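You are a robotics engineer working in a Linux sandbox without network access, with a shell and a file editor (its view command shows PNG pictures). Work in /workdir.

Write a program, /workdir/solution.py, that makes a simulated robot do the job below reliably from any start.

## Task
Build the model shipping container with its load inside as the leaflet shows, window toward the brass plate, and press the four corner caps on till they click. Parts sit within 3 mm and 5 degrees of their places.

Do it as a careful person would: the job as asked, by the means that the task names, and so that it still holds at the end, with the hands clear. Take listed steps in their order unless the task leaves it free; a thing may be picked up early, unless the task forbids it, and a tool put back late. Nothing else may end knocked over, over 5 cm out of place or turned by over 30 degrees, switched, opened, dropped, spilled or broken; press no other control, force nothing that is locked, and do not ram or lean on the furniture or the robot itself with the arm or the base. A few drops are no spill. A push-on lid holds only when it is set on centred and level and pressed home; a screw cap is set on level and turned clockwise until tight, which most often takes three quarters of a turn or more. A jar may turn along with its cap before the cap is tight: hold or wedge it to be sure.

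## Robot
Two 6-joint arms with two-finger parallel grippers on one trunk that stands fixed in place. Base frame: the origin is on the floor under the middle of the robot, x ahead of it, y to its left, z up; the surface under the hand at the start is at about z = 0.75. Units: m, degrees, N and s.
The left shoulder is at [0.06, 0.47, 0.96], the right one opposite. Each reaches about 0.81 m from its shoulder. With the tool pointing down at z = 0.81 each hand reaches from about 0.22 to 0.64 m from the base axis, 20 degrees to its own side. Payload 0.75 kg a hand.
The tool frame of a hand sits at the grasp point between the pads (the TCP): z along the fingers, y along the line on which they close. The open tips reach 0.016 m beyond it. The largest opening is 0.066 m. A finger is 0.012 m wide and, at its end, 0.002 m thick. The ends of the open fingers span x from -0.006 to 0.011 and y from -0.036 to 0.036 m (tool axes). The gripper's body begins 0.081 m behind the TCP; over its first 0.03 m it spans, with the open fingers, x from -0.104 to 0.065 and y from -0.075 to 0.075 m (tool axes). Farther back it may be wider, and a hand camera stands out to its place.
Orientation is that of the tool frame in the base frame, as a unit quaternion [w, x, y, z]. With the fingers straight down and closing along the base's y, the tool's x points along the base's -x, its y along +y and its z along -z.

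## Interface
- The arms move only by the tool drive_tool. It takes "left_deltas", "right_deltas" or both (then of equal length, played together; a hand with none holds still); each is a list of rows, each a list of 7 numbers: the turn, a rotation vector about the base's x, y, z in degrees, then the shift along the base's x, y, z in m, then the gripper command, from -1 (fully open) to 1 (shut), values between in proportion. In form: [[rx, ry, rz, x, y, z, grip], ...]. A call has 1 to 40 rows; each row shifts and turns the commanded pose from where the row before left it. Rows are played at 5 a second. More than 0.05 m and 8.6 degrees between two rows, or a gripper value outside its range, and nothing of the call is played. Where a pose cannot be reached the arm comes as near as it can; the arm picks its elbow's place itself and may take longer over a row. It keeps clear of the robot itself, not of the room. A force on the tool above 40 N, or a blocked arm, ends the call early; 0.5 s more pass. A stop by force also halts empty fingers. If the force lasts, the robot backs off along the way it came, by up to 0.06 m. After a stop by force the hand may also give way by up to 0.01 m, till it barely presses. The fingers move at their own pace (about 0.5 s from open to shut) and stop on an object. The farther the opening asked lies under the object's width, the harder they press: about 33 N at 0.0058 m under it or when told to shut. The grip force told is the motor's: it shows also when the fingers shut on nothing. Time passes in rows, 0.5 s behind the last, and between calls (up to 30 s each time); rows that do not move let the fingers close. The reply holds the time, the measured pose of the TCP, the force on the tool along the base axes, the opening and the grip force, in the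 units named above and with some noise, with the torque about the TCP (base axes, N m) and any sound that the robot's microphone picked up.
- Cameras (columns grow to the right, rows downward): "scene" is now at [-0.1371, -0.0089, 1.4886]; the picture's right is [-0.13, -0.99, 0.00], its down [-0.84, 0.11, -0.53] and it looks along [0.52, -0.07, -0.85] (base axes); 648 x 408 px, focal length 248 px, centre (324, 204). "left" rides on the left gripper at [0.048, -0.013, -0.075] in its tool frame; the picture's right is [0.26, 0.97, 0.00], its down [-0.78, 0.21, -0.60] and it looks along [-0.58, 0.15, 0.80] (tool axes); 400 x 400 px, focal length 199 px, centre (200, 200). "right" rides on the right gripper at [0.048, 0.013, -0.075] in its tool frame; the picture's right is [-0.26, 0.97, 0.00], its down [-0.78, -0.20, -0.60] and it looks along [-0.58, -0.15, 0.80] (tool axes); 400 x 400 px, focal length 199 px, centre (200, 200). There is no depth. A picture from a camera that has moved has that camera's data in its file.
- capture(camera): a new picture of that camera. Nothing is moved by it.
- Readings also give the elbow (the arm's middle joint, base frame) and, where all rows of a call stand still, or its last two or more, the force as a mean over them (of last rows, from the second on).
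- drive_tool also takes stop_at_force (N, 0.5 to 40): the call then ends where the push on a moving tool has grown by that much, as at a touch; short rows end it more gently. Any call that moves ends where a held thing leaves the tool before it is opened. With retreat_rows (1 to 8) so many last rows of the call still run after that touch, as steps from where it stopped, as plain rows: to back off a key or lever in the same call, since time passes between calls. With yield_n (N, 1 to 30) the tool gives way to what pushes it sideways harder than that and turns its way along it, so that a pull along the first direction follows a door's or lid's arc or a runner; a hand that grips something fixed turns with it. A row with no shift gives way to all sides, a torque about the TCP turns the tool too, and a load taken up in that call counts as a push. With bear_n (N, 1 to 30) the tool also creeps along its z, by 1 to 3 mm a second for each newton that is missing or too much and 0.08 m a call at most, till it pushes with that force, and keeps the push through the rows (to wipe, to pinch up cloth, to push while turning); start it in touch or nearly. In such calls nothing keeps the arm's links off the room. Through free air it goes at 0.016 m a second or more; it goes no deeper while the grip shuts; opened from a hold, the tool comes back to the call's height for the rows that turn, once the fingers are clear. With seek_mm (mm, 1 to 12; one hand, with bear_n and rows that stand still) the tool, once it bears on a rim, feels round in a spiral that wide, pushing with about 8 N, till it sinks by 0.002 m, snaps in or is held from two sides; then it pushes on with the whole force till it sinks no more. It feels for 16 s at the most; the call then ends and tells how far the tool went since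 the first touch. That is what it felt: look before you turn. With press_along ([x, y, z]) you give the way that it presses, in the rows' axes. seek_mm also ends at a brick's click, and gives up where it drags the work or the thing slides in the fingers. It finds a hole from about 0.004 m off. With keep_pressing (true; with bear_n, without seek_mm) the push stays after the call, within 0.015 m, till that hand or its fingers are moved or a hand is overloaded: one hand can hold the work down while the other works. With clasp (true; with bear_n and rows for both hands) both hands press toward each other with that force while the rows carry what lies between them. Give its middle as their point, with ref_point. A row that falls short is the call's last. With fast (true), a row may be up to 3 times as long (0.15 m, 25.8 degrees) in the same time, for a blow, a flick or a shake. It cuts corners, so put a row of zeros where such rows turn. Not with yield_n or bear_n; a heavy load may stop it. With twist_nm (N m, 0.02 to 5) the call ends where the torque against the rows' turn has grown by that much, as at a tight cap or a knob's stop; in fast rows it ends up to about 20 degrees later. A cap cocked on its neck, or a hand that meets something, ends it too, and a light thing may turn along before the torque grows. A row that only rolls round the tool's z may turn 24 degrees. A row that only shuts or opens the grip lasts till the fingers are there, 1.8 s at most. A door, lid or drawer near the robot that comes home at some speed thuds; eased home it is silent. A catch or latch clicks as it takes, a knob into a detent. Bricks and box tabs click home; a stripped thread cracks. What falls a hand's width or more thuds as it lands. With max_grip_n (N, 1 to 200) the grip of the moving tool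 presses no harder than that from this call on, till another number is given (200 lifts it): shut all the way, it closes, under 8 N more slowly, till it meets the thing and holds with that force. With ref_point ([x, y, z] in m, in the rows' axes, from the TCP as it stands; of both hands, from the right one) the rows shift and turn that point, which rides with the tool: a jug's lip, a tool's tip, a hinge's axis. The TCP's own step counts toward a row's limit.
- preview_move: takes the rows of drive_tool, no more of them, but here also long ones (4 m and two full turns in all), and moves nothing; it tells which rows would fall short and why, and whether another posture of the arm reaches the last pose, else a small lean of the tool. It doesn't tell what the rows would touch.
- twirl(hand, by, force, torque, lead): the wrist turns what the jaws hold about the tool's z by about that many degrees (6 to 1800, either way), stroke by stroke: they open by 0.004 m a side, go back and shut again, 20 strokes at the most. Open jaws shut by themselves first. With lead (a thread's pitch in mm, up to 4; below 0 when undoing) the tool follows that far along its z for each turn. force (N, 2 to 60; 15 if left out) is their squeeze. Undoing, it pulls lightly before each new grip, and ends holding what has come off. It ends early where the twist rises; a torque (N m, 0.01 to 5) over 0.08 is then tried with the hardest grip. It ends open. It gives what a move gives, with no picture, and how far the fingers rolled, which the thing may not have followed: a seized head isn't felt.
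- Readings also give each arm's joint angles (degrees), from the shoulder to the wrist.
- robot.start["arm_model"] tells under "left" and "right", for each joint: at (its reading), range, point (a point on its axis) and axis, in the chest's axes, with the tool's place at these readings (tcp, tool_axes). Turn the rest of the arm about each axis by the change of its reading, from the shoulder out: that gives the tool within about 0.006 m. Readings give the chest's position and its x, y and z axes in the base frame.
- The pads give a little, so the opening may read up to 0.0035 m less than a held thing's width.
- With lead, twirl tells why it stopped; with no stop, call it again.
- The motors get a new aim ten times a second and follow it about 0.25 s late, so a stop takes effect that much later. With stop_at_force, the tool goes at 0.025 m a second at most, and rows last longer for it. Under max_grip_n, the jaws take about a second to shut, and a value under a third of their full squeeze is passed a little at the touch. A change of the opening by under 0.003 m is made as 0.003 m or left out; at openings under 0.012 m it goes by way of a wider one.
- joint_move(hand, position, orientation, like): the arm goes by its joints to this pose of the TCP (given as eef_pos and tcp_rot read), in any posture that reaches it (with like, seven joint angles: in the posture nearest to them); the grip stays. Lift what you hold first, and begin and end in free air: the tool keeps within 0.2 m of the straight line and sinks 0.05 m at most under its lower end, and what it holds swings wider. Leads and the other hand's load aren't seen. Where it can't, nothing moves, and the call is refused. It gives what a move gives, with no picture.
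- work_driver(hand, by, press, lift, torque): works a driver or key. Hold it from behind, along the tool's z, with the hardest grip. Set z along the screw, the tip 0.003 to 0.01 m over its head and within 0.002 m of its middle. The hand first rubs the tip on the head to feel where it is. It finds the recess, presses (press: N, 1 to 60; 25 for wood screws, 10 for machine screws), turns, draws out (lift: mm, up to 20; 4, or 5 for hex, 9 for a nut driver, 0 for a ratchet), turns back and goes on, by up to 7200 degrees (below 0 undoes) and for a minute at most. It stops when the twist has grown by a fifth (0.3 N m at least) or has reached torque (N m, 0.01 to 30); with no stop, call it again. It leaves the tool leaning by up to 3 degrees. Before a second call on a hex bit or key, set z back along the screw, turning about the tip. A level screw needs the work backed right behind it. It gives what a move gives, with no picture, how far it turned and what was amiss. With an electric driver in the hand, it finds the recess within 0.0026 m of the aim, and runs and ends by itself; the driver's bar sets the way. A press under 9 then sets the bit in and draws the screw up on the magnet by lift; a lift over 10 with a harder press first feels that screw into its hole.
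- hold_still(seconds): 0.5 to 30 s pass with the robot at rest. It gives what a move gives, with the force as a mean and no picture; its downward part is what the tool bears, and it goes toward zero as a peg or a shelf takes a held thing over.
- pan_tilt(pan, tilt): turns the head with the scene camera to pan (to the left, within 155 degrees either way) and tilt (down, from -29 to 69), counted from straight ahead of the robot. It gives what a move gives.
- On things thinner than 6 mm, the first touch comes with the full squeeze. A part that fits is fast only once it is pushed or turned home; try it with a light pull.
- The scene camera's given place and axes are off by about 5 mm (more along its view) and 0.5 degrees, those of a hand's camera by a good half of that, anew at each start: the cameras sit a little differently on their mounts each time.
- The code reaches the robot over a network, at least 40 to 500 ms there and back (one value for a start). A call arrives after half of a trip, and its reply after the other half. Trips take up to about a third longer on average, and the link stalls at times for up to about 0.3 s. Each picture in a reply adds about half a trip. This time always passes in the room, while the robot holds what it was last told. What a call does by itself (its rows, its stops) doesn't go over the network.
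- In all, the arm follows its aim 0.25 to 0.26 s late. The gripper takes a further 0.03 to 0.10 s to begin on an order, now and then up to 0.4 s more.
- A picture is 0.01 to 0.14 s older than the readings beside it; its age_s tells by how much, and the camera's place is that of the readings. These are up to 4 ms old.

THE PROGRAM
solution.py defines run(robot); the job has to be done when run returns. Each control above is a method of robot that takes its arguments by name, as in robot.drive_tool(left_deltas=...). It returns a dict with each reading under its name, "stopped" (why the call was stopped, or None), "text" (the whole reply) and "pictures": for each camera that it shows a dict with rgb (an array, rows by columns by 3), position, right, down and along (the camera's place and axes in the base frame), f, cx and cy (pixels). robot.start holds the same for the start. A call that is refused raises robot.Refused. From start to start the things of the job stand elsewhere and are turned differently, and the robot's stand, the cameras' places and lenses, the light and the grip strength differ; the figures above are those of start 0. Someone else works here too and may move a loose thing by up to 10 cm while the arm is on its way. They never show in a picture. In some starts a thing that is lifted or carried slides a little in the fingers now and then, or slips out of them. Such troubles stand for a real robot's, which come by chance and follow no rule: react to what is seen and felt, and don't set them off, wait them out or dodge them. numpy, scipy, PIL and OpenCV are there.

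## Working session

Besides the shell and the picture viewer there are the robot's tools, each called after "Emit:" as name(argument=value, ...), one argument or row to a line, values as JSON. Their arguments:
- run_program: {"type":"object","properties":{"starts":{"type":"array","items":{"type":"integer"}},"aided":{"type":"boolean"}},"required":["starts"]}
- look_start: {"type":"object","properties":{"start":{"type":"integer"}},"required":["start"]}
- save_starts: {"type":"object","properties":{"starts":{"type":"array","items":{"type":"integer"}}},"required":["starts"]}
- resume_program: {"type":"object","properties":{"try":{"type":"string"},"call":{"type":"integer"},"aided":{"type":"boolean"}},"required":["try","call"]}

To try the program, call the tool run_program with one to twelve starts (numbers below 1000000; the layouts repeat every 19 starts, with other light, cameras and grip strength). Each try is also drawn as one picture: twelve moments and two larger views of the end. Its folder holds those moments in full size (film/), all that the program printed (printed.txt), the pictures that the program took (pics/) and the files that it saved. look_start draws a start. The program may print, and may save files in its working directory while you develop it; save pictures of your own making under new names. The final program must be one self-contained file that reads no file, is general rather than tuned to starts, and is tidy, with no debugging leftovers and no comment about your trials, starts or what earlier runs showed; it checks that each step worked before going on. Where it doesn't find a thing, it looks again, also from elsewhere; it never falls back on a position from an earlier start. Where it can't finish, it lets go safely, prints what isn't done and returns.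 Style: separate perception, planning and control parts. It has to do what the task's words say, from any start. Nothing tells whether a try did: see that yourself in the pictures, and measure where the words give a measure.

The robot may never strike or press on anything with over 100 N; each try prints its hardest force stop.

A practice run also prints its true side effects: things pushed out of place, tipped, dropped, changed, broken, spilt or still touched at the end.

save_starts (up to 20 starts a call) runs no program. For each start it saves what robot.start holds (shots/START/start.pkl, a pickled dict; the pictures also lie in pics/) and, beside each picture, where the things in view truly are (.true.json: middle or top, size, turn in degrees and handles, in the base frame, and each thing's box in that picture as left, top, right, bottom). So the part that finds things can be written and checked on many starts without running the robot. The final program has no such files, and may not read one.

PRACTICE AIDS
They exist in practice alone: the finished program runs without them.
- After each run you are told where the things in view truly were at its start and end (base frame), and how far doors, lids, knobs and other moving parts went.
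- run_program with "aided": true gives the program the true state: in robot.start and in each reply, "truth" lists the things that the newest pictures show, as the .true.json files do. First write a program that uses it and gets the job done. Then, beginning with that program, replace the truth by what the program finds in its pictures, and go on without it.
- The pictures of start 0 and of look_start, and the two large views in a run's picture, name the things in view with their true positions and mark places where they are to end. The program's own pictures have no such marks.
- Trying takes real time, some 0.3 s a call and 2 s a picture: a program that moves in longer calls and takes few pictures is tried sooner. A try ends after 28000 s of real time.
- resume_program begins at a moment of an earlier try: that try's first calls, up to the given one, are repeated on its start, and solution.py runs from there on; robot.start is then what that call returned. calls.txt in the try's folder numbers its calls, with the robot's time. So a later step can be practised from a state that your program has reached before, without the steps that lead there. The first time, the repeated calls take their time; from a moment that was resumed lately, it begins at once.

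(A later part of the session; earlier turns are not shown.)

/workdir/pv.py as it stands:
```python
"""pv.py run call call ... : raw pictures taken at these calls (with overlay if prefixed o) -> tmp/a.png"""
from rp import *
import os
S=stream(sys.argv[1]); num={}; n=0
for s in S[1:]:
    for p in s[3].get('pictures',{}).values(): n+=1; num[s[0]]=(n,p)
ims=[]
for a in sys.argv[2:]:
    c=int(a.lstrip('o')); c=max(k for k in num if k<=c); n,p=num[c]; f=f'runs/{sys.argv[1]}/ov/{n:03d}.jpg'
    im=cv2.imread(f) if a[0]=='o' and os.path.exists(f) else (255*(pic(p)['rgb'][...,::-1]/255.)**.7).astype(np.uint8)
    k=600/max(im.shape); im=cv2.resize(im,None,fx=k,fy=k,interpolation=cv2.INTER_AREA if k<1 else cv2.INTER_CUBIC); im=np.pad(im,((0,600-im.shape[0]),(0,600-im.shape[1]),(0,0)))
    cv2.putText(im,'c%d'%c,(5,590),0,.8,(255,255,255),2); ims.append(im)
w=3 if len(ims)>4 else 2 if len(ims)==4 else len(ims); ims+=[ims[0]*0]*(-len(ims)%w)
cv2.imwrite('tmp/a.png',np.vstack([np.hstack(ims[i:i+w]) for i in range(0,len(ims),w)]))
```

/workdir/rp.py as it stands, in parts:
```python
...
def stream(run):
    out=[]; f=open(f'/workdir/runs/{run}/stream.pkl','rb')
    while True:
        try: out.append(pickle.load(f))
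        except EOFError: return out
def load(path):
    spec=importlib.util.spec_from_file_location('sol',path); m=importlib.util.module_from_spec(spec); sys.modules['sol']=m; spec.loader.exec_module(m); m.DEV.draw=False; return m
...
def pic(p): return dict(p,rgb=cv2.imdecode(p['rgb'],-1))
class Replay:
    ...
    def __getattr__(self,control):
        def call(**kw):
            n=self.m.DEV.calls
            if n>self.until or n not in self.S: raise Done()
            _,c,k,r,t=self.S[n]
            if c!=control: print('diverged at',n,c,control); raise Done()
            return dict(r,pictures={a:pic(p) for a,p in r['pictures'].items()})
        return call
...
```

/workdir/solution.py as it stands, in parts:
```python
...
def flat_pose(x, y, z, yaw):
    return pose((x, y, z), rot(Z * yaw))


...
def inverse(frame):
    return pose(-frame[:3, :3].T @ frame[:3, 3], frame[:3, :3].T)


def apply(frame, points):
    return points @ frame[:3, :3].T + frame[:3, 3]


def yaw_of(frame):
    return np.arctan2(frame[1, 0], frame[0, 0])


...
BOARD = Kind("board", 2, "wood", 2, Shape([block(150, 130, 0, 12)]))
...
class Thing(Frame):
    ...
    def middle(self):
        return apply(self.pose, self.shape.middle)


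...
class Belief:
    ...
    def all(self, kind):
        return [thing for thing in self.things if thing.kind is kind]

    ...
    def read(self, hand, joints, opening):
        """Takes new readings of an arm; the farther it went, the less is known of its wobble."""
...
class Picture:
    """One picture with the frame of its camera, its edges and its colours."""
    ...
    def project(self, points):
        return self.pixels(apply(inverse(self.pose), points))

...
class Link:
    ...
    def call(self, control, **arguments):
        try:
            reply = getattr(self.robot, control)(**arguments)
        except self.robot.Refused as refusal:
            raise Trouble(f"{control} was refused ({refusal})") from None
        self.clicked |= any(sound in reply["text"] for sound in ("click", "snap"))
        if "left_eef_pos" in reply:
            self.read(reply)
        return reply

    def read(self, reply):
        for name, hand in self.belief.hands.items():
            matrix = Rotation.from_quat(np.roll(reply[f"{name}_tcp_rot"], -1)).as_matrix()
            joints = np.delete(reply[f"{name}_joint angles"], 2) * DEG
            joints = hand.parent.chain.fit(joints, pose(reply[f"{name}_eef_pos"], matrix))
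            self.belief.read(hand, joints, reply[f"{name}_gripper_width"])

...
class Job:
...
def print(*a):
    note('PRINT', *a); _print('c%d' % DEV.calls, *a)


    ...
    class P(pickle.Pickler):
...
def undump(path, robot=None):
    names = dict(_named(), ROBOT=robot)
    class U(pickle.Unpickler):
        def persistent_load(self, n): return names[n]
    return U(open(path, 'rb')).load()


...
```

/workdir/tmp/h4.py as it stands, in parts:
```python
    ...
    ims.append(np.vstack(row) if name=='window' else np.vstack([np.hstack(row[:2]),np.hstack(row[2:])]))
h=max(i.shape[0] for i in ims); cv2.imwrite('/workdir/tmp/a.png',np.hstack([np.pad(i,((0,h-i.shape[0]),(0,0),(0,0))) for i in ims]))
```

```bash
cd /workdir && cat > tmp/k5.py <<'E'
import sys; sys.path.insert(0,'/workdir')
from rp import *
import glob
m=load('/workdir/solution.py')
for d in sorted(glob.glob('runs/021_*'))+sorted(glob.glob('runs/020_*')):
    S=stream(d[5:])
    snaps=sorted(glob.glob(d+'/snap/*.pkl'))
    out=[]; tr={}; first={}
    for c,ctl,kw,r,t in S:
        for x in (t or r.get('truth') or []):
            if 'board' in x['name']: tr['left' in x['name']]=x; first.setdefault('left' in x['name'],(c,x))
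    for sn in snaps[0],snaps[-1]:
        try: job,calls,*_=m.undump(sn)
        except Exception as e: print(e); continue
        for b in job.belief.all(m.BOARD):
            x=tr.get(b.middle[1]>-0.05)
            if x: out.append('%6.1f %6.1f %5.1f'%(*((b.middle-x['centre'])*1e3).round(1)[:2],(np.degrees(m.yaw_of(b.pose))-x['yaw'])%180-90))
    print(d[5:],' | '.join(out),[(c,np.round((np.array(x['centre'])-tr[k]['centre'])*1e3)[:2]) for k,(c,x) in first.items()])
E
python3 tmp/k5.py
```

```text
021_start52    6.2   -4.3  -0.9 |    0.6  -19.4  -2.3 |    5.9   -3.9  -0.9 |    0.5  -19.1  -2.2 [(672, array([0., 0.])), (672, array([0., 0.]))]
021_start53  []
021_start54   -7.2   -2.8  -1.2 |  -11.6    3.2   0.4 |   -7.0   -2.5  -1.0 |  -11.4    3.1   0.4 [(829, array([0., 0.])), (829, array([0., 0.]))]
021_start55  []
021_start56  []
021_start57  []
021_start58  []
021_start59  []
021_start60  []
021_start61  []
021_start62  []
021_start63  []
020_start31  []
020_start33  []
020_start34  []
020_start35  []
020_start36  []
020_start37  []
020_start38  []
020_start40  []
020_start44  []
020_start47  []
020_start48  []
020_start51  []
```

```bash
cd /workdir && cat > tmp/k6.py <<'E'
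import sys; sys.path.insert(0,'/workdir')
from rp import *
import glob
m=load('/workdir/solution.py')
run=sys.argv[1]
S=stream(run)
job,calls,*_=m.undump(sorted(glob.glob(f'runs/{run}/snap/*.pkl'))[0])
ims=[]
b=job.belief
for c,ctl,kw,r,t in S[1:calls+1]:
    if 'left_eef_pos' in r: job.link.read(r)
    for n,p in r['pictures'].items():
        if n==sys.argv[2]:
            h=b.hands[n]; P=m.Picture(pic(p),h.camera,h)
            im=cv2.resize((255*(P.rgb/255.)**.7).astype(np.uint8),None,fx=1.2,fy=1.2)
            for board in b.all(m.BOARD):
                pts=m.apply(board.pose,m.BOARD.shape.marks[::3,0])
                seen=m.apply(m.inverse(P.pose),pts)
                for (x,y),z in zip(P.project(pts),seen[:,2]):
                    if z>0.02 and abs(x)<1e4 and abs(y)<1e4: cv2.circle(im,(int(x*1.2),int(y*1.2)),1,(255,0,255),-1)
            cv2.putText(im,'c%d'%c,(5,470),0,.8,(255,255,255),2); ims.append(im)
ims=ims[5:11]
cv2.imwrite('tmp/a.png',np.vstack([np.hstack(ims[i:i+3]) for i in (0,3)])[...,::-1])
E
python3 tmp/k6.py 021_start52 right
```

```text
(no output)
```

View /workdir/tmp/a.png

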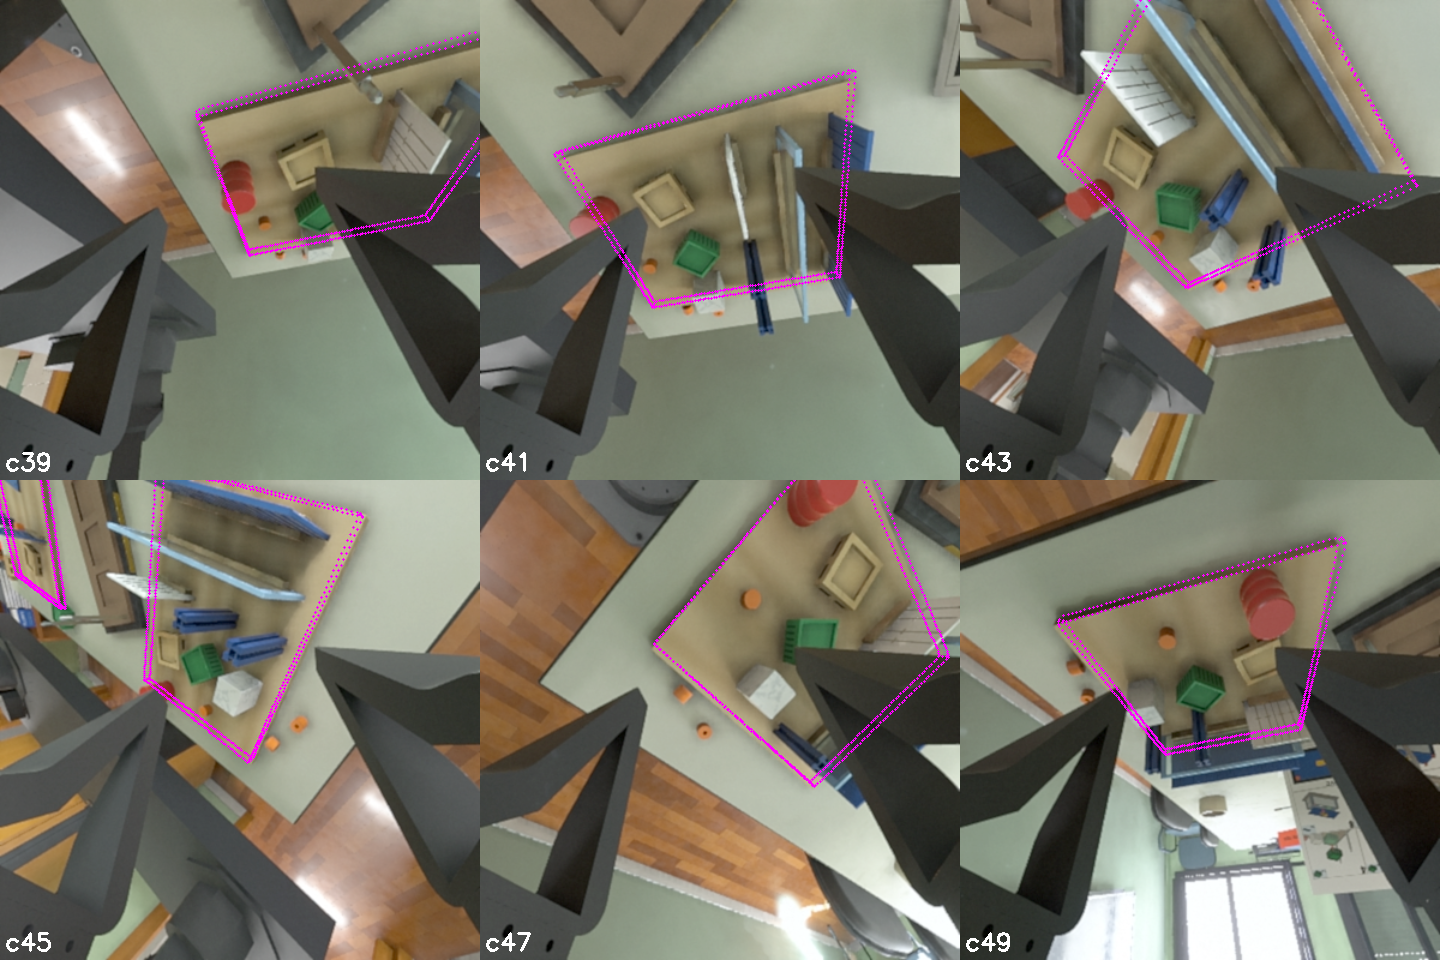

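```bash
cd /workdir && for s in 52 54; do echo == $s; grep -n "board:\|=== FILL\|drag\|slide" runs/021_start$s/log.txt | sed 's/saw//' | awk '{o=$1; for(i=2;i<=NF;i++) if($i ~ /board|FILL|drag|slide/ || (i>4 && $(i-1)=="FILL") || $i=="l" || $i=="r") o=o" "$i; print o}' | tr '\n' ';' | cut -c1-5000; echo; done
```

```text
== 52
33:c49 r board:0.88/203;34:c49 r board:0.78/248;35:c49 r board:0.88/203;36:c49 r board:0.81/248;37:c49 r board:0.25/190;38:c49 r board:0.12/143;39:c49 r board:0.09/164;40:c49 r board:0.17/255;41:c49 r board:0.40/214;42:c49 r board:0.43/246;43:c49 r board:0.08/164;44:c49 r board:0.17/255;45:c49 r board:0.48/200;46:c49 r board:0.46/248;146:c49 FILL pallet;147:c49 slide;152:c57 drag;153:c58 drag;155:c63 slide;156:c67 r board:0.56/66;160:c72 drag;161:c73 drag;162:c74 drag;163:c75 drag;164:c76 drag;165:c77 drag;167:c82 slide;172:c88 drag;173:c89 drag;175:c94 slide;176:c96 r board:0.44/133;180:c100 drag;181:c101 drag;182:c102 drag;183:c103 drag;185:c108 slide;188:c111 r board:0.21/93;193:c119 l board:0.48/85;202:c122 l board:0.41/85;213:c129 l board:0.43/85;216:c129 FILL pallet;218:c135 l board:0.98/110;242:c148 r board:0.08/77;251:c151 r board:0.04/76;259:c156 l board:0.60/105;260:c157 r board:0.02/73;263:c157 FILL pallet;270:c170 l board:0.32/23;271:c170 r board:0.11/76;279:c173 l board:0.28/12;280:c173 r board:0.12/75;289:c179 l board:0.24/39;290:c180 r board:0.14/74;293:c180 FILL bin;330:c211 FILL marble;333:c216 r board:0.03/118;338:c224 l board:0.32/49;347:c233 l board:0.26/46;355:c237 l board:0.27/46;365:c245 l board:0.35/52;368:c245 FILL drum;371:c249 r board:0.41/205;376:c257 l board:0.53/88;385:c262 l board:0.59/84;394:c268 l board:0.58/90;397:c268 FILL bin;400:c272 r board:0.10/78;426:c292 FILL post;429:c296 r board:0.09/98;450:c317 r board:0.54/64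;462:c327 r board:0.44/56;463:c327 r board:0.44/56;467:c327 FILL post;497:c350 FILL post;500:c354 r board:0.17/99;527:c374 FILL post;534:c387 l board:0.54/85;543:c391 l board:0.53/78;555:c400 l board:0.56/49;558:c400 FILL short;561:c403 l board:0.48/72;574:c418 l board:0.56/27;599:c433 FILL long;602:c437 r board:0.56/92;609:c446 l board:0.43/41;618:c458 l board:0.08/32;626:c462 l board:0.11/32;646:c475 r board:0.52/63;649:c475 FILL window;652:c478 r board:0.45/222;656:c488 r board:0.34/95;665:c502 r board:0.37/80;673:c507 r board:0.32/80;683:c520 r board:0.46/101;699:c528 FILL door;702:c531 r board:0.12/209;703:c533 r board:0.34/203;704:c535 r board:0.57/254;705:c537 r board:0.18/87;723:c539 r board:0.08/211;728:c550 l board:0.36/63;737:c558 l board:0.38/63;745:c562 l board:0.36/64;755:c577 l board:0.32/67;769:c587 r board:0.55/42;774:c594 r board:0.30/50;776:c597 l board:0.50/18;781:c604 l board:0.10/96;783:c607 r board:0.02/92;790:c618 l board:0.16/51;795:c626 l board:0.00/22;798:c626 FILL roof;801:c629 l board:0.92/70;805:c637 l board:0.07/61 board:1.00/40;806:c637 r board:0.11/43;807:c637 r board:0.09/43;816:c644 l board:0.10/74 board:1.00/32;817:c644 r board:0.12/43;818:c644 r board:0.09/43;827:c649 l board:0.08/57;828:c650 r board:0.11/43;829:c650 r board:0.11/43;833:c650 FILL cap;836:c655 r board:0.04/215;837:c657 r board:0.11/214;838:c659 r board:0.20/245;839:c661 r board:0.06/311;849:c663 r board:0.17/169;850:c665 r board:0.20/102;851:c667 r board:0.18/169;853:c670 board:0.24/141;854:c672 r board:0.11/91;855:c674 r board:0.11/93;863:c676 r board:0.01/137;864:c678 r board:0.38/98;865:c680 r board:0.46/118;879:c682 r board:0.01/140;880:c684 r board:0.00/55;881:c686 r board:0.24/152;895:c688 r board:0.10/118;896:c690 r board:0.29/134;897:c692 r board:0.53/174;918:c703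 l board:0.44/66;927:c709 l board:0.23/45;937:c713 FILL cap;940:c717 r board:0.09/75;944:c725 r board:0.01/79;945:c725 l board:0.12/163;955:c732 r board:0.36/279;958:c735 r board:0.27/151;963:c743 l board:0.24/34;972:c747 l board:0.24/34;983:c752 FILL cap;986:c756 r board:0.36/284;991:c765 l board:0.12/72;1000:c768 l board:0.11/70;1011:c773 FILL cap;1014:c778 l board:0.98/151;

== 54
33:c49 r board:0.33/197;34:c49 r board:0.72/156;35:c49 r board:0.28/197;36:c49 r board:0.73/156;37:c49 r board:0.29/265;38:c49 r board:0.48/156;39:c49 r board:0.70/216;40:c49 r board:0.51/229;41:c49 r board:0.68/214;42:c49 r board:0.51/228;43:c49 r board:0.41/281;44:c49 r board:0.44/221;45:c49 r board:0.31/197;46:c49 r board:0.73/156;130:c54 r board:0.40/80;131:c56 r board:0.37/152;143:c58 r board:0.41/173;144:c60 r board:0.23/156;145:c62 r board:0.29/217;146:c65 l board:0.71/25;147:c67 l board:0.59/31;152:c69 l board:0.54/204;155:c75 l board:0.14/12 board:0.46/131;156:c77 l board:0.21/32 board:0.47/107;159:c80 r board:0.50/87;160:c82 r board:0.58/134;161:c84 r board:0.11/57 board:0.15/121;167:c87 l board:0.43/82 board:0.27/59;168:c89 l board:0.22/76 board:0.54/134;169:c91 l board:0.24/99;170:c94 r board:0.40/118;171:c96 r board:0.21/105;172:c98 r board:0.20/144;181:c100 r board:0.46/170;182:c102 r board:0.25/158;183:c104 r board:0.36/144;194:c109 l board:0.50/154;195:c111 l board:0.17/11 board:0.47/140;196:c114 r board:0.18/119;197:c116 r board:0.20/176;198:c118 r board:0.14/254;214:c120 r board:0.19/154;215:c122 r board:0.31/156;216:c124 r board:0.35/133;218:c129 l board:0.45/90;219:c131 l board:0.57/193;220:c133 l board:0.68/36;221:c135 l board:0.47/113;222:c137 l board:0.41/77;223:c140 r board:0.27/138;224:c142 r board:0.53/124;225:c144 r board:0.33/135;244:c144 FILL pallet;245:c144 slide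;250:c153 drag;251:c154 drag;252:c155 drag;253:c156 drag;254:c157 drag;255:c158 drag;256:c159 drag;257:c160 drag;259:c165 slide;260:c167 r board:0.22/65;264:c172 drag;265:c173 drag;267:c178 slide;270:c183 l board:0.58/92;274:c192 l board:0.51/105;283:c200 l board:0.47/101;293:c206 l board:0.38/112;297:c207 FILL pallet;304:c220 l board:0.18/60;305:c220 r board:0.14/75 board:0.47/70;313:c225 l board:0.23/52;314:c225 r board:0.18/78 board:0.58/37;322:c230 l board:0.22/63;323:c231 r board:0.19/80;326:c231 FILL pallet;329:c236 r board:0.25/51;333:c245 r board:0.20/16;334:c245 l board:0.32/88;343:c253 l board:0.32/83;351:c257 r board:0.40/34;352:c258 l board:0.28/99;355:c258 FILL bin;358:c263 l board:0.37/85;371:c281 l board:0.48/105;379:c287 l board:0.48/103;388:c292 l board:0.35/115;392:c293 FILL marble;395:c298 r board:0.06/120;399:c306 r board:0.01/16;409:c317 l board:0.54/102;417:c322 r board:0.15/20;418:c323 l board:0.53/122;421:c323 FILL drum;424:c327 r board:0.07/134;428:c335 r board:0.57/135;429:c335 l board:0.29/74;437:c340 r board:0.57/125;438:c340 l board:0.22/72;446:c345 r board:0.18/11 board:0.49/142;447:c346 l board:0.24/74;450:c346 FILL bin;453:c350 r board:0.00/59;458:c358 l board:0.43/66;467:c363 l board:0.40/66;475:c367 r board:0.28/11;476:c368 l board:0.38/66;479:c368 FILL post;509:c397 FILL post;512:c400 l board:0.57/78;516:c408 l board:0.11/41;517:c408 r board:0.57/101;525:c412 l board:0.16/40;536:c420 l board:0.46/62;539:c420 FILL post;542:c425 r board:0.08/91;549:c438 r board:0.13/83;550:c440 r board:0.20/172;551:c442 r board:0.34/195;567:c444 r board:0.10/85;568:c446 r board:0.40/100;569:c448 r board:0.12/57;587:c451 r board:0.25/20;592:c459 l board:0.37/136;601:c466 l board:0.38/128;614:c474 FILL post;617:c477 r board:0.11/86;620:c479 r board:0.32/140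;627:c491 r board:0.17/118;628:c493 r board:0.28/208;629:c495 r board:0.20/144;645:c497 r board:0.04/161;646:c499 r board:0.05/75;647:c502 r board:0.46/157;665:c505 r board:0.02/76;669:c513 r board:0.48/112;670:c513 l board:0.29/93;678:c521 r board:0.51/109;679:c521 l board:0.27/92;692:c529 FILL short;695:c533 l board:0.44/279 board:0.42/79;733:c560 FILL long;736:c564 r board:0.03/20;740:c574 r board:0.21/47 board:0.34/94;741:c574 l board:0.17/53;749:c578 r board:0.28/48 board:0.48/78;750:c578 l board:0.21/43;758:c582 r board:0.30/69;759:c582 l board:0.24/36;768:c586 r board:0.46/27 board:0.46/47;770:c589 r board:0.37/65;773:c589 FILL window;776:c592 r board:0.16/52;780:c604 r board:0.31/95;781:c604 l board:0.39/78;789:c617 r board:0.25/85;790:c617 l board:0.44/69;798:c621 r board:0.43/106;799:c621 l board:0.44/64;809:c626 r board:0.47/62;811:c629 r board:0.45/88;814:c629 FILL door;817:c632 r board:0.12/207;820:c634 r board:0.11/206;824:c645 r board:0.49/104;833:c653 r board:0.54/104;842:c657 r board:0.56/99;853:c662 r board:0.27/9;855:c665 r board:0.46/40;857:c667 r board:0.57/67;862:c674 r board:0.45/59;864:c677 l board:0.39/49;871:c687 r board:0.06/16;878:c697 l board:0.50/48;886:c706 FILL roof;889:c710 l board:0.50/174;893:c718 l board:0.87/64 board:0.67/12;902:c732 l board:0.97/62 board:0.67/9;910:c738 l board:0.97/62 board:0.69/9;924:c755 FILL cap;927:c760 r board:0.13/230;931:c769 r board:0.42/102;932:c769 l board:0.56/52;940:c772 r board:0.31/83;951:c776 FILL cap;954:c781 l board:0.60/143;958:c789 l board:0.36/71;967:c793 l board:0.43/51;978:c797 FILL cap;979:c801 r board:0.09/59;980:c803 r board:0.48/80;999:c808 r board:0.23/208;1000:c810 r board:0.26/116;1001:c812 r board:0.07/102;1002:c814 r board:0.25/245;1005:c816 r board:0.53/161;1006:c818 
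```

```bash
cd /workdir && cat > tmp/k6.py <<'E'
import sys; sys.path.insert(0,'/workdir')
from rp import *
import glob
m=load('/workdir/solution.py')
run=sys.argv[1]; want=[int(a) for a in sys.argv[2:]]
S=stream(run)
job,calls,*_=m.undump(sorted(glob.glob(f'runs/{run}/snap/*.pkl'))[0])
ims=[]
b=job.belief
T={}
for c,ctl,kw,r,t in S:
    for x in t or []:
        if 'board' in x['name']: T[x['name']]=x
print(T,[(x.middle,np.degrees(m.yaw_of(x.pose))) for x in b.all(m.BOARD)])
for c,ctl,kw,r,t in S[1:]:
    if 'left_eef_pos' in r: job.link.read(r)
    for n,p in r['pictures'].items():
        if c in want:
            h=b.hands[n]; P=m.Picture(pic(p),h.camera,h)
            im=cv2.resize((255*(P.rgb/255.)**.7).astype(np.uint8),None,fx=1.5,fy=1.5)
            poses=[(board.pose,(255,0,255)) for board in b.all(m.BOARD)]+[(m.flat_pose(*x['centre'][:2],.75,np.radians(x['yaw']+90)),(0,255,255)) for x in T.values()]
            for ps,col in poses:
                mk=m.BOARD.shape.marks[::3,0]; pts=m.apply(ps,mk[mk[:,2]>.011])
                seen=m.apply(m.inverse(P.pose),pts)
                for (x,y),z in zip(P.project(pts),seen[:,2]):
                    if z>0.02 and abs(x)<1e4 and abs(y)<1e4: cv2.circle(im,(int(x*1.5),int(y*1.5)),1,col,-1)
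            cv2.putText(im,'c%d'%c,(5,590),0,.8,(255,255,255),2); ims.append(im)
cv2.imwrite('tmp/a.png',np.vstack([np.hstack(ims[i:i+3]) for i in range(0,len(ims),3)])[...,::-1])
E
python3 tmp/k6.py 021_start52 41 45 47 655 661 732
```

```text
{'right model board': {'name': 'right model board', 'centre': [0.461, -0.23, 0.763], 'size': [0.26, 0.3, 0.027], 'yaw': -89.0, 'tilt': 0, 'foot_top_z': [0.75, 0.777]}, 'left model board': {'name': 'left model board', 'centre': [0.478, 0.35, 0.763], 'size': [0.26, 0.3, 0.027], 'yaw': -90.0, 'tilt': 0, 'foot_top_z': [0.75, 0.777]}} [(array([0.48, 0.35, 0.76]), np.float64(-0.8607651120685549)), (array([ 0.46, -0.25,  0.76]), np.float64(178.7417822309134))]
```

View /workdir/tmp/a.png

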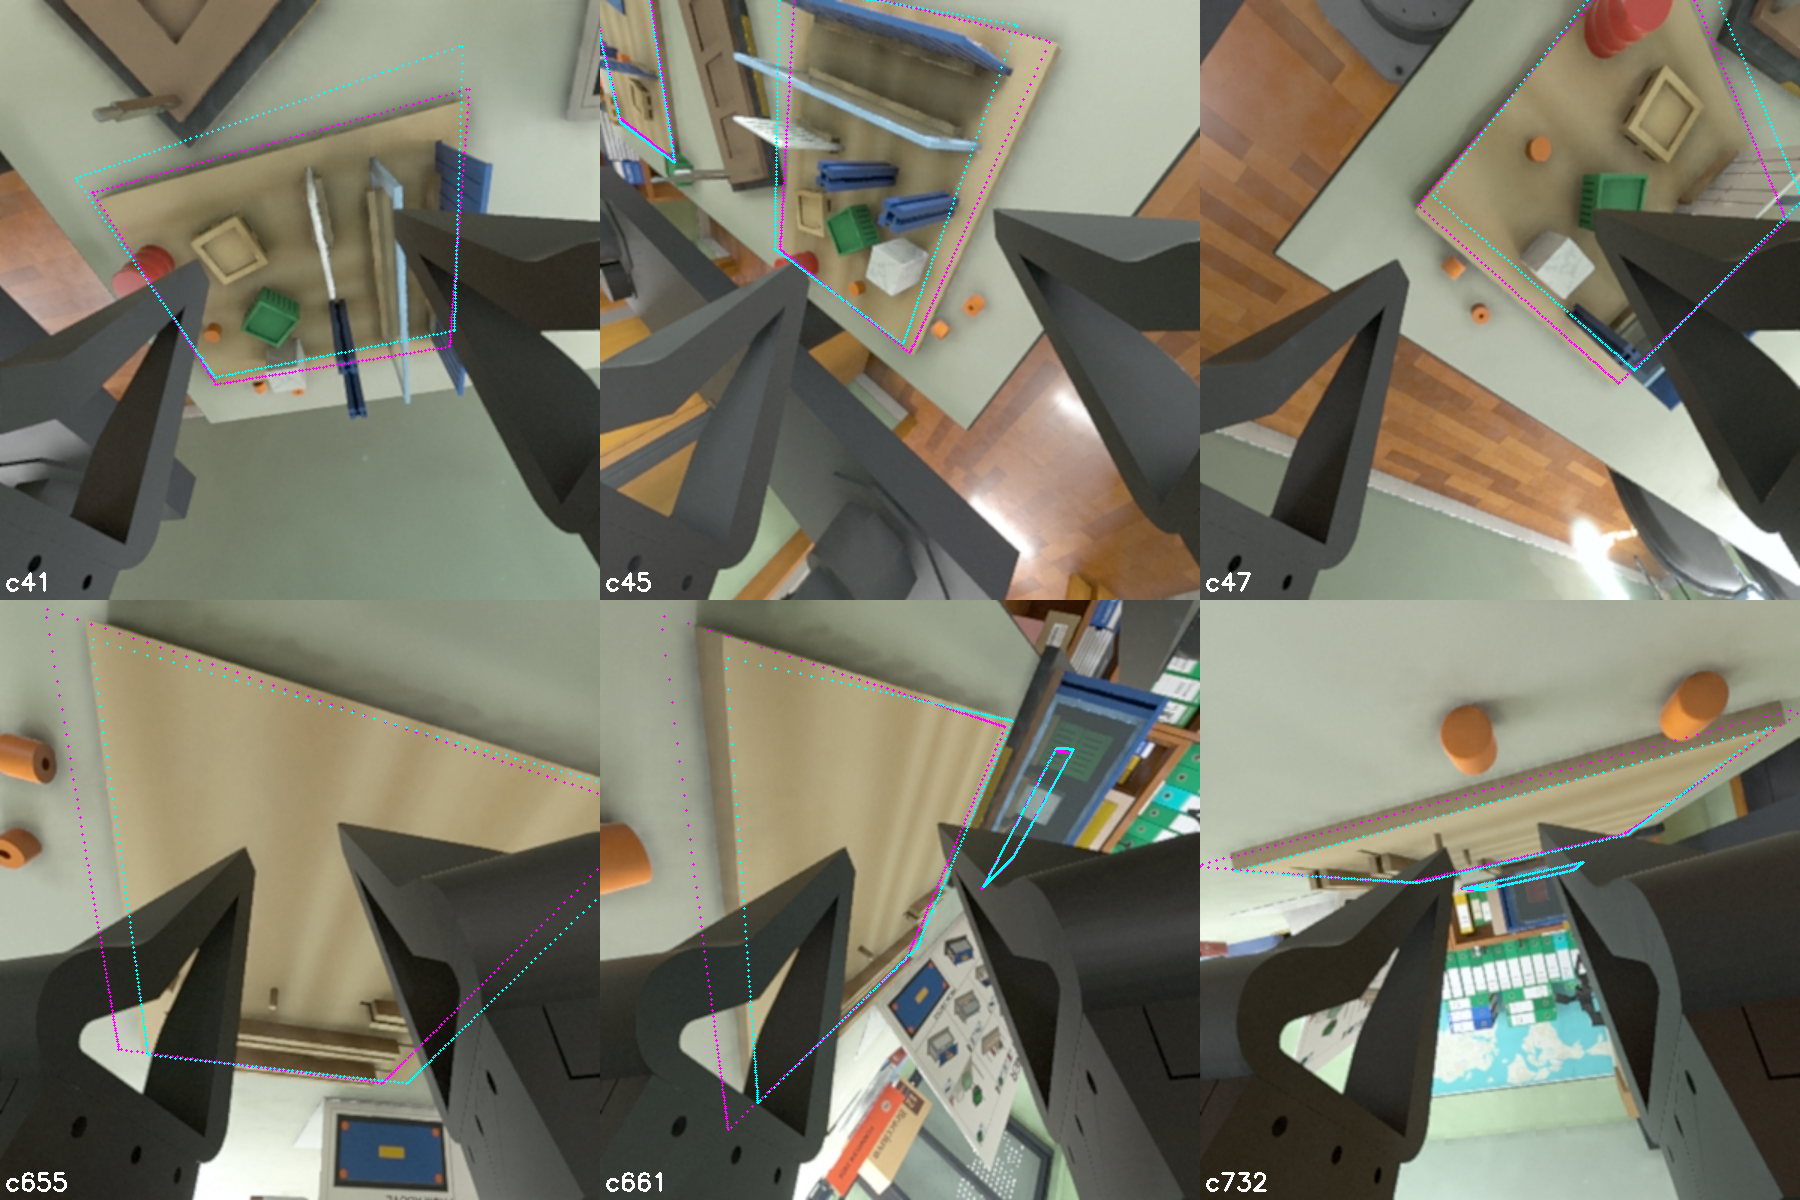

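```bash
cd /workdir && cat > tmp/k7.py <<'E'
import sys; sys.path.insert(0,'/workdir')
from rp import *
import glob
for d in sorted(glob.glob('runs/021_*')):
    S=stream(d[5:]); print(d)
    last={}
    for c,ctl,kw,r,t in S:
        for x in (t or r.get('truth') or []):
            n=x['name']
            if ('wall' in n or 'panel' in n):
                p=np.r_[np.array(x['centre'])*1e3,x['yaw']]
                if n not in last: last[n]=[(c,p)]
                elif last[n][-1] is not None:
                    if abs(p[2]-796)>3: last[n].append(None)
                    elif np.abs(p-last[n][-1][1]).max()>2.1: last[n].append((c,p))
    for n,v in last.items():
        v=[u for u in v if u]
        print('   ',n[:6],v[0][1][:2],' '.join('c%d(%d,%d,%d)'%(c,*(p-v[0][1])[[0,1,3]]) for c,p in v[1:9]))
E
python3 tmp/k7.py
```

```text
runs/021_start52
    long r [ 594. -252.] 
    short  [458. 270.] 
    door p [ 495. -176.] c483(3,0,0) c545(-1,-2,0)
    window [ 544. -251.] c483(3,0,0)
runs/021_start53
    long r [ 608. -350.] 
    short  [458. 170.] 
    door p [ 508. -275.] c480(4,0,0)
    window [ 558. -350.] c480(3,0,0)
runs/021_start54
    long r [ 609. -295.] 
    short  [435. 201.] 
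    door p [ 511. -217.] c599(6,1,0)
    window [ 559. -294.] c599(4,1,0)
runs/021_start55
    long r [ 608. -400.] 
    short  [478. 107.] 
    door p [ 508. -325.] 
    window [ 558. -400.] 
runs/021_start56
    long r [ 558. -400.] 
    short  [408. 120.] 
    door p [ 458. -325.] c528(5,0,0)
    window [ 508. -400.] c528(3,0,0)
runs/021_start57
    long r [ 607. -353.] 
    short  [458. 170.] 
    door p [ 507. -278.] 
    window [ 557. -353.] 
runs/021_start58
    long r [ 608. -350.] 
    short  [458. 170.] 
    door p [ 508. -275.] 
    window [ 558. -350.] 
runs/021_start59
    long r [ 608. -250.] 
    short  [449. 256.] 
    door p [ 508. -175.] c481(4,0,0)
    window [ 558. -250.] c481(3,0,0)
runs/021_start60
    long r [ 559. -451.] 
    short  [408.  70.] c121(-4,4,-2)
    door p [ 464. -369.] c520(3,0,0)
    window [ 509. -447.] 
runs/021_start61
    long r [ 608. -350.] 
    short  [451. 171.] 
    door p [ 508. -275.] c468(3,0,0)
    window [ 558. -350.] 
runs/021_start62
    long r [ 565. -450.] 
    short  [410.  51.] c62(-2,3,-1)
    door p [ 464. -376.] 
    window [ 515. -451.] 
runs/021_start63
    long r [ 558. -450.] 
    short  [420.  66.] c87(0,8,-2)
    door p [ 458. -375.] 
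    window [ 508. -450.] c550(3,0,0)
```

```bash
cd /workdir && awk '/=== FILL door/{f=1} f' runs/021_start63/log.txt | grep -v "  saw [lr] door:.* 1$" | cut -c1-200 | head -120
```

```text
c575 p171 t1302  === FILL door [0.113 0.    0.023] plinth [ 0.347 -0.067 -0.373]
c575 p171 t1302  plan direct 0.305
c575 p171 t1302  move door right [ 0.455 -0.375  0.796] 3.760 True
c578 p172 t1310    saw r plint:0.86/151 board:0.56/31 long :0.89/47 windo:0.90/114 post:0.94/125 post:0.84/105 8
c580 p172 t1315  settled 1 [ 0.153 -0.019 -0.288  0.051  0.441 -0.422]
c583 p172 t1321  settled 2 [ 0.091  0.105  0.091 -0.244 -0.152  0.433]
c584 p172 t1322  shut 0.000
c586 p172 t1327  PRINT Trouble: the fingers missed the door.
c588 p173 t1331    saw r plint:0.88/457 long :0.91/32 windo:0.95/485 short:1.00/44 bin:0.88/33 drum:0.90/41 post:0.90/74 post:0.81/136 palle:0.75/52 post:0.88/133 palle:0.66/62 palle:0.64/70 marbl:0.9
c591 p174 t1338    saw r board:0.43/24 plint:0.82/181 long :0.89/27 windo:0.90/148 drum:0.87/36 post:0.85/183 post:0.90/125 palle:0.99/10 9
c592 p174 t1341  settled 0 [-0.101  0.035  0.21  -0.107 -0.328  0.663]
c593 p174 t1343  prod 0 [-0.28 -4.25 -0.54]
c594 p174 t1345  prod 2.500 [-0.37 -4.37 -0.37]
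c595 p174 t1347  prod 0 [-0.356 -0.227 -0.696]
c598 p175 t1352    saw r plint:0.93/240 board:0.48/42 long :0.86/30 windo:0.99/138 drum:0.86/52 post:0.87/77 post:0.91/127 palle:0.61/7 palle:0.89/75 10
c598 p175 t1352  twist [ 0.113 -0.043  0.023] -0.225 0.666
c601 p176 t1363    saw l door:0.43/55 plint:0.85/285 board:0.58/120 long :0.99/89 windo:0.95/77 drum:0.92/24 post:0.82/124 post:0.84/187 9
c602 p176 t1366  settled 0 [ 0.08  -0.046  0.267 -0.722 -0.419 -0.011]
c603 p176 t1368  prod 0 [ 0.9  -3.97  0.62]
c604 p176 t1370  prod 2.500 [ 1.73 -4.36 -0.23]
c605 p176 t1372  prod 0 [-0.95 -0.13 -4.27]
c609 p177 t1386    saw r plint:0.93/180 roof:0.47/36 long :0.89/70 windo:0.98/209 drum:0.84/49 post:0.89/170 post:0.88/84 palle:0.86/49 palle:0.97/72 marbl:0.97/20 11
c609 p177 t1386  twist [0.113 0.043 0.023] -0.298 0.659
c611 p178 t1390    saw r board:0.72/131 cap:0.93/14 2
c613 p179 t1394    saw r plint:0.68/122 windo:0.80/127 post:0.84/103 4
c615 p180 t1398    saw r plint:0.78/105 long :1.00/12 windo:0.86/42 post:0.88/104 post:0.80/91 6
c615 p180 t1398    saw r  0
c615 p180 t1398    saw r  0
c615 p180 t1398  found door 0.715 0.619 [ 0.455 -0.306  0.792] 13.687
c617 p181 t1403    saw r plint:0.85/95 windo:0.97/33 post:0.97/102 4
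c619 p182 t1411    saw r plint:0.77/90 long :0.94/32 windo:0.82/50 post:0.85/123 post:0.87/105 7
c622 p183 t1422    saw r board:0.94/61 1
c622 p183 t1422  found door 0.676 0.609 [ 0.44 -0.12  0.81] 32.845
c624 p184 t1430    saw r plint:0.88/122 long :0.91/115 drum:1.00/21 post:0.80/112 post:0.80/197 palle:0.86/10 palle:0.92/48 9
c626 p185 t1433    saw r board:0.37/72 cap:0.20/15 plint:0.86/146 roof:0.52/41 long :0.94/28 drum:1.00/9 post:0.92/156 post:0.96/162 8
c628 p186 t1438    saw r plint:0.86/275 long :1.00/6 windo:0.88/149 post:0.94/180 post:0.86/123 post:0.81/9 7
c628 p186 t1438    saw r  0
c628 p186 t1438    saw r  0
c630 p187 t1443    saw r plint:0.88/205 board:0.49/42 roof:0.51/25 long :0.84/21 windo:0.71/70 drum:0.92/48 post:0.88/46 post:0.82/238 palle:0.91/72 9
c632 p188 t1448    saw r plint:0.91/212 board:0.50/127 long :0.96/126 drum:0.71/7 post:0.99/14 post:0.96/145 palle:0.86/21 7
c634 p189 t1454    saw r plint:0.80/73 post:0.83/18 post:0.58/6 3
c634 p189 t1454    saw r  0
c634 p189 t1454  found door 0.653 0.774 [ 0.359 -0.142  0.796] 4.407
c636 p190 t1459    saw r plint:0.88/181 windo:0.99/269 bin:0.87/24 post:0.92/123 palle:0.88/34 post:0.89/75 palle:0.82/21 marbl:0.92/12 bin:0.87/71 10
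c638 p191 t1467    saw r plint:0.83/264 long :1.00/47 windo:0.96/425 short:1.00/22 drum:0.86/16 post:0.65/34 post:0.98/239 post:0.78/74 palle:1.00/9 marbl:1.00/31 bin:0.79/66 11
c641 p192 t1477    saw r plint:0.86/244 long :1.00/21 windo:0.91/265 short:0.90/20 post:0.86/25 post:0.91/24 post:0.90/122 7
c641 p192 t1477    saw r  0
c641 p192 t1477    saw r  0
c644 p193 t1485    saw s palle:0.39/18 plint:0.70/167 long :0.72/57 windo:0.94/119 short:0.95/21 bin:0.59/6 drum:0.90/20 post:0.54/67 post:0.91/66 post:0.67/62 palle:0.83/6 post:0.49/83 palle:0.83/23 
c646 p194 t1491    saw r plint:0.92/268 board:0.57/64 long :0.94/88 windo:1.00/287 drum:0.84/58 post:0.95/63 post:0.91/127 palle:0.89/46 palle:0.90/87 marbl:0.93/54 11
c648 p195 t1498    saw r cap:0.08/8 plint:0.82/205 board:0.60/30 long :0.86/133 windo:0.89/255 bin:0.68/24 drum:0.94/37 post:0.74/15 palle:0.81/29 post:0.67/19 palle:0.73/79 palle:0.83/30 marbl:0.93/6
c648 p195 t1498  found door 0.735 0.673 [ 0.344 -0.119  0.796] 2.074
c650 p196 t1502    saw r plint:0.91/297 long :0.79/65 windo:1.00/141 short:0.60/28 bin:0.77/28 drum:0.91/86 post:0.50/6 post:0.93/34 post:0.76/43 palle:0.92/33 post:0.83/99 palle:0.76/67 palle:0.81/83
c652 p197 t1510    saw r plint:0.87/487 windo:0.85/390 drum:0.79/28 post:0.84/87 post:0.76/51 palle:0.75/14 palle:0.96/44 marbl:1.00/8 8
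c654 p198 t1515    saw r plint:0.93/248 windo:0.91/252 short:1.00/11 post:0.96/93 post:0.81/94 5
c654 p198 t1515    saw r  0
c654 p198 t1515  found door 0.611 0.675 [ 0.322 -0.126  0.797] 34.877
c654 p198 t1515  plan direct inf
c654 p198 t1515  plan direct inf
c654 p198 t1515  PRINT Trouble: no grip brings the door to its place.
c656 p199 t1524    saw r plint:0.90/482 long :0.95/209 windo:0.83/69 short:0.83/44 bin:0.81/47 drum:0.89/45 post:0.82/135 post:0.89/135 palle:0.80/55 post:0.89/85 palle:0.83/70 palle:0.86/65 marbl:0.7
c658 p200 t1529    saw r board:0.42/24 plint:0.80/178 long :0.94/26 windo:0.88/146 drum:0.85/34 post:0.86/186 post:0.84/183 palle:0.89/10 9
c659 p200 t1532  settled 0 [-0.228 -0.043  0.151 -0.433  0.242  0.098]
c660 p200 t1535  prod 0 [-0.26 -4.11 -0.8 ]
c661 p200 t1537  prod 2.500 [-0.34 -4.56 -0.62]
c662 p200 t1539  prod 0 [-0.84 -0.92 -1.04]
c665 p201 t1544    saw r door:0.39/66 plint:0.90/212 board:0.48/42 long :0.92/31 windo:0.89/141 drum:0.84/53 post:0.76/81 post:0.95/126 palle:0.97/71 10
c665 p201 t1544  twist [ 0.113 -0.043  0.023] 0.375 0.691
c668 p202 t1554    saw l plint:0.84/284 board:0.55/119 long :0.99/84 windo:0.95/75 drum:0.86/22 post:0.86/124 post:0.86/186 8
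c669 p202 t1557  settled 0 [ 0.21 -0.07 -0.33  0.12 -0.63 -0.96]
c670 p202 t1560  prod 0 [-0.78 -4.26 -1.45]
c671 p202 t1562  prod 2.500 [ 0.42 -4.68 -1.39]
c672 p202 t1564  prod 0 [-1.71  0.01 -5.85]
c676 p203 t1577    saw r plint:0.93/183 roof:0.46/36 long :0.87/67 windo:0.98/212 drum:0.86/50 post:0.91/175 post:0.87/83 palle:0.86/50 palle:0.93/72 marbl:0.83/18 11
c676 p203 t1577  twist [0.113 0.043 0.023] 0.727 0.665
c676 p203 t1577  plan direct inf
c676 p203 t1577  plan direct inf
c676 p203 t1577  PRINT Trouble: no grip brings the door to its place.
c678 p204 t1582    saw r bin:0.61/41 plint:0.87/239 long :1.00/140 windo:0.98/90 short:1.00/20 drum:0.83/58 post:0.87/75 post:0.88/95 post:0.79/29 palle:0.73/27 palle:0.77/67 palle:0.92/71 marbl:0.89/
c680 p205 t1588    saw r plint:0.79/176 board:0.51/23 long :0.96/23 windo:0.90/144 drum:0.82/34 post:0.83/187 post:0.83/125 palle:0.82/10 9
c681 p205 t1591  settled 0 [ 0.091 -0.068  0.176 -0.306 -0.604 -0.099]
c682 p205 t1593  prod 0 [-0.94 -3.96 -1.02]
c683 p205 t1595  prod 2.500 [-0.99 -4.26 -0.61]
c684 p205 t1597  prod 0 [ 0.78 -0.08 -1.16]
c687 p206 t1603    saw r board:0.41/41 plint:0.93/209 long :0.82/30 windo:0.90/143 drum:0.86/53 post:0.79/84 post:0.92/126 palle:0.71/6 palle:0.97/70 door:0.46/70 11
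c687 p206 t1603  twist [ 0.113 -0.043  0.023] -0.080 0.673
c690 p207 t1613    saw l plint:0.86/285 long :0.99/86 windo:0.91/77 drum:0.77/23 post:0.86/181 post:0.87/187 8
c694 p207 t1621  settled 2 [ 0.06 -0.84 -0.29 -1.4  -0.5   1.77]
c695 p207 t1623  prod 0 [-0.3  -4.16 -2.35]
c696 p207 t1625  prod 2.500 [ 0.26 -4.59 -1.47]
c697 p207 t1627  prod 0 [-1.38 -0.94 -4.69]
c701 p208 t1641    saw r plint:0.95/184 roof:0.53/36 long :0.89/68 windo:0.98/207 drum:0.90/50 post:0.89/173 post:0.83/82 palle:0.72/48 palle:0.94/72 marbl:0.95/19 11
c701 p208 t1641  twist [0.113 0.043 0.023] -0.207 0.636
c701 p208 t1641  plan direct inf
c701 p208 t1641  plan direct inf
c701 p208 t1641  PRINT Trouble: no grip brings the door to its place.
c703 p209 t1646    saw r plint:0.84/234 long :1.00/94 windo:0.98/80 short:1.00/18 bin:0.71/40 drum:0.87/58 post:0.90/82 post:0.69/89 post:0.94/29 palle:0.89/27 palle:0.79/67 palle:0.82/70 marbl:0.91/4
c705 p210 t1652    saw r plint:0.81/177 board:0.49/22 long :1.00/24 windo:0.88/148 drum:0.76/34 post:0.82/183 post:0.84/183 palle:0.88/8 9
c706 p210 t1655  settled 0 [-0.213 -0.162  0.034 -0.352 -0.018  0.606]
c707 p210 t1657  prod 0 [-1.23 -3.8  -0.99]
c708 p210 t1659  prod 2.500 [-1.36 -4.36 -0.47]
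c709 p210 t1661  prod 0 [-0.6   0.72 -1.25]
c712 p211 t1666    saw r door:0.35/70 plint:0.93/213 board:0.49/43 long :0.85/29 windo:0.90/143 drum:0.84/53 post:0.84/77 post:0.95/126 palle:0.51/8 palle:0.97/73 11
c712 p211 t1666  twist [ 0.113 -0.043  0.023] 0.071 0.628
c715 p212 t1676    saw l plint:0.86/287 long :0.99/88 windo:0.94/76 drum:0.83/24 post:0.86/181 post:0.84/186 8
c719 p212 t1684  settled 2 [ 0.6  -0.54  0.08  0.12 -0.55  3.26]
c720 p212 t1686  prod 0 [-0.18 -4.46  1.47]
c721 p212 t1689  prod 2.500 [ 1.51 -4.43  1.61]
c722 p212 t1691  prod 0 [-1.14 -0.69 -3.83]
c726 p213 t1704    saw r plint:0.91/184 roof:0.47/36 long :0.88/67 windo:0.98/210 drum:0.82/50 post:0.92/176 post:0.87/81 palle:0.86/50 palle:0.93/72 marbl:0.99/18 11
c726 p213 t1704  twist [0.113 0.043 0.023] 0.083 0.643
c726 p213 t1704  plan direct inf
c726 p213 t1704  plan direct inf
c726 p213 t1704  PRINT Trouble: no grip brings the door to its place.
c728 p214 t1710    saw r plint:0.84/237 long :1.00/140 windo:0.97/83 short:1.00/18 bin:0.71/40 drum:0.84/58 post:0.92/77 post:0.73/92 post:0.85/30 palle:0.88/27 palle:0.79/67 palle:0.91/70 marbl:0.93/
c730 p215 t1715    saw r plint:0.77/179 board:0.49/23 long :0.98/24 windo:0.86/148 drum:0.83/35 post:0.82/185 post:0.84/183 palle:0.83/10 9
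c731 p215 t1718  settled 0 [ 0.104 -0.026 -0.025  0.036 -0.022  0.162]
c732 p215 t1721  prod 0 [-0.21 -4.07 -0.64]
c733 p215 t1723  prod 2.500 [-0.24 -4.34 -0.63]
c734 p215 t1725  prod 0 [-0.58 -0.31 -1.36]
```

```bash
cd /workdir && python3 pv.py 021_start63 611 613 615 617 619 622; python3 - <<'E'
import sys; sys.path.insert(0,'/workdir')
from rp import *
S=stream('021_start63'); last=None
for c,ctl,kw,r,t in S:
    for x in t or []:
        if 'door' in x['name'] and x!=last: print(c,x['centre'],x['yaw'],x['tilt']); last=x
E
```

```text
1 [0.458, -0.375, 0.796] -90.0 0
226 [0.458, -0.303, 0.8] 92.0 112
550 [0.461, -0.304, 0.796] 80.0 104
551 [0.461, -0.302, 0.796] 70.0 104
```

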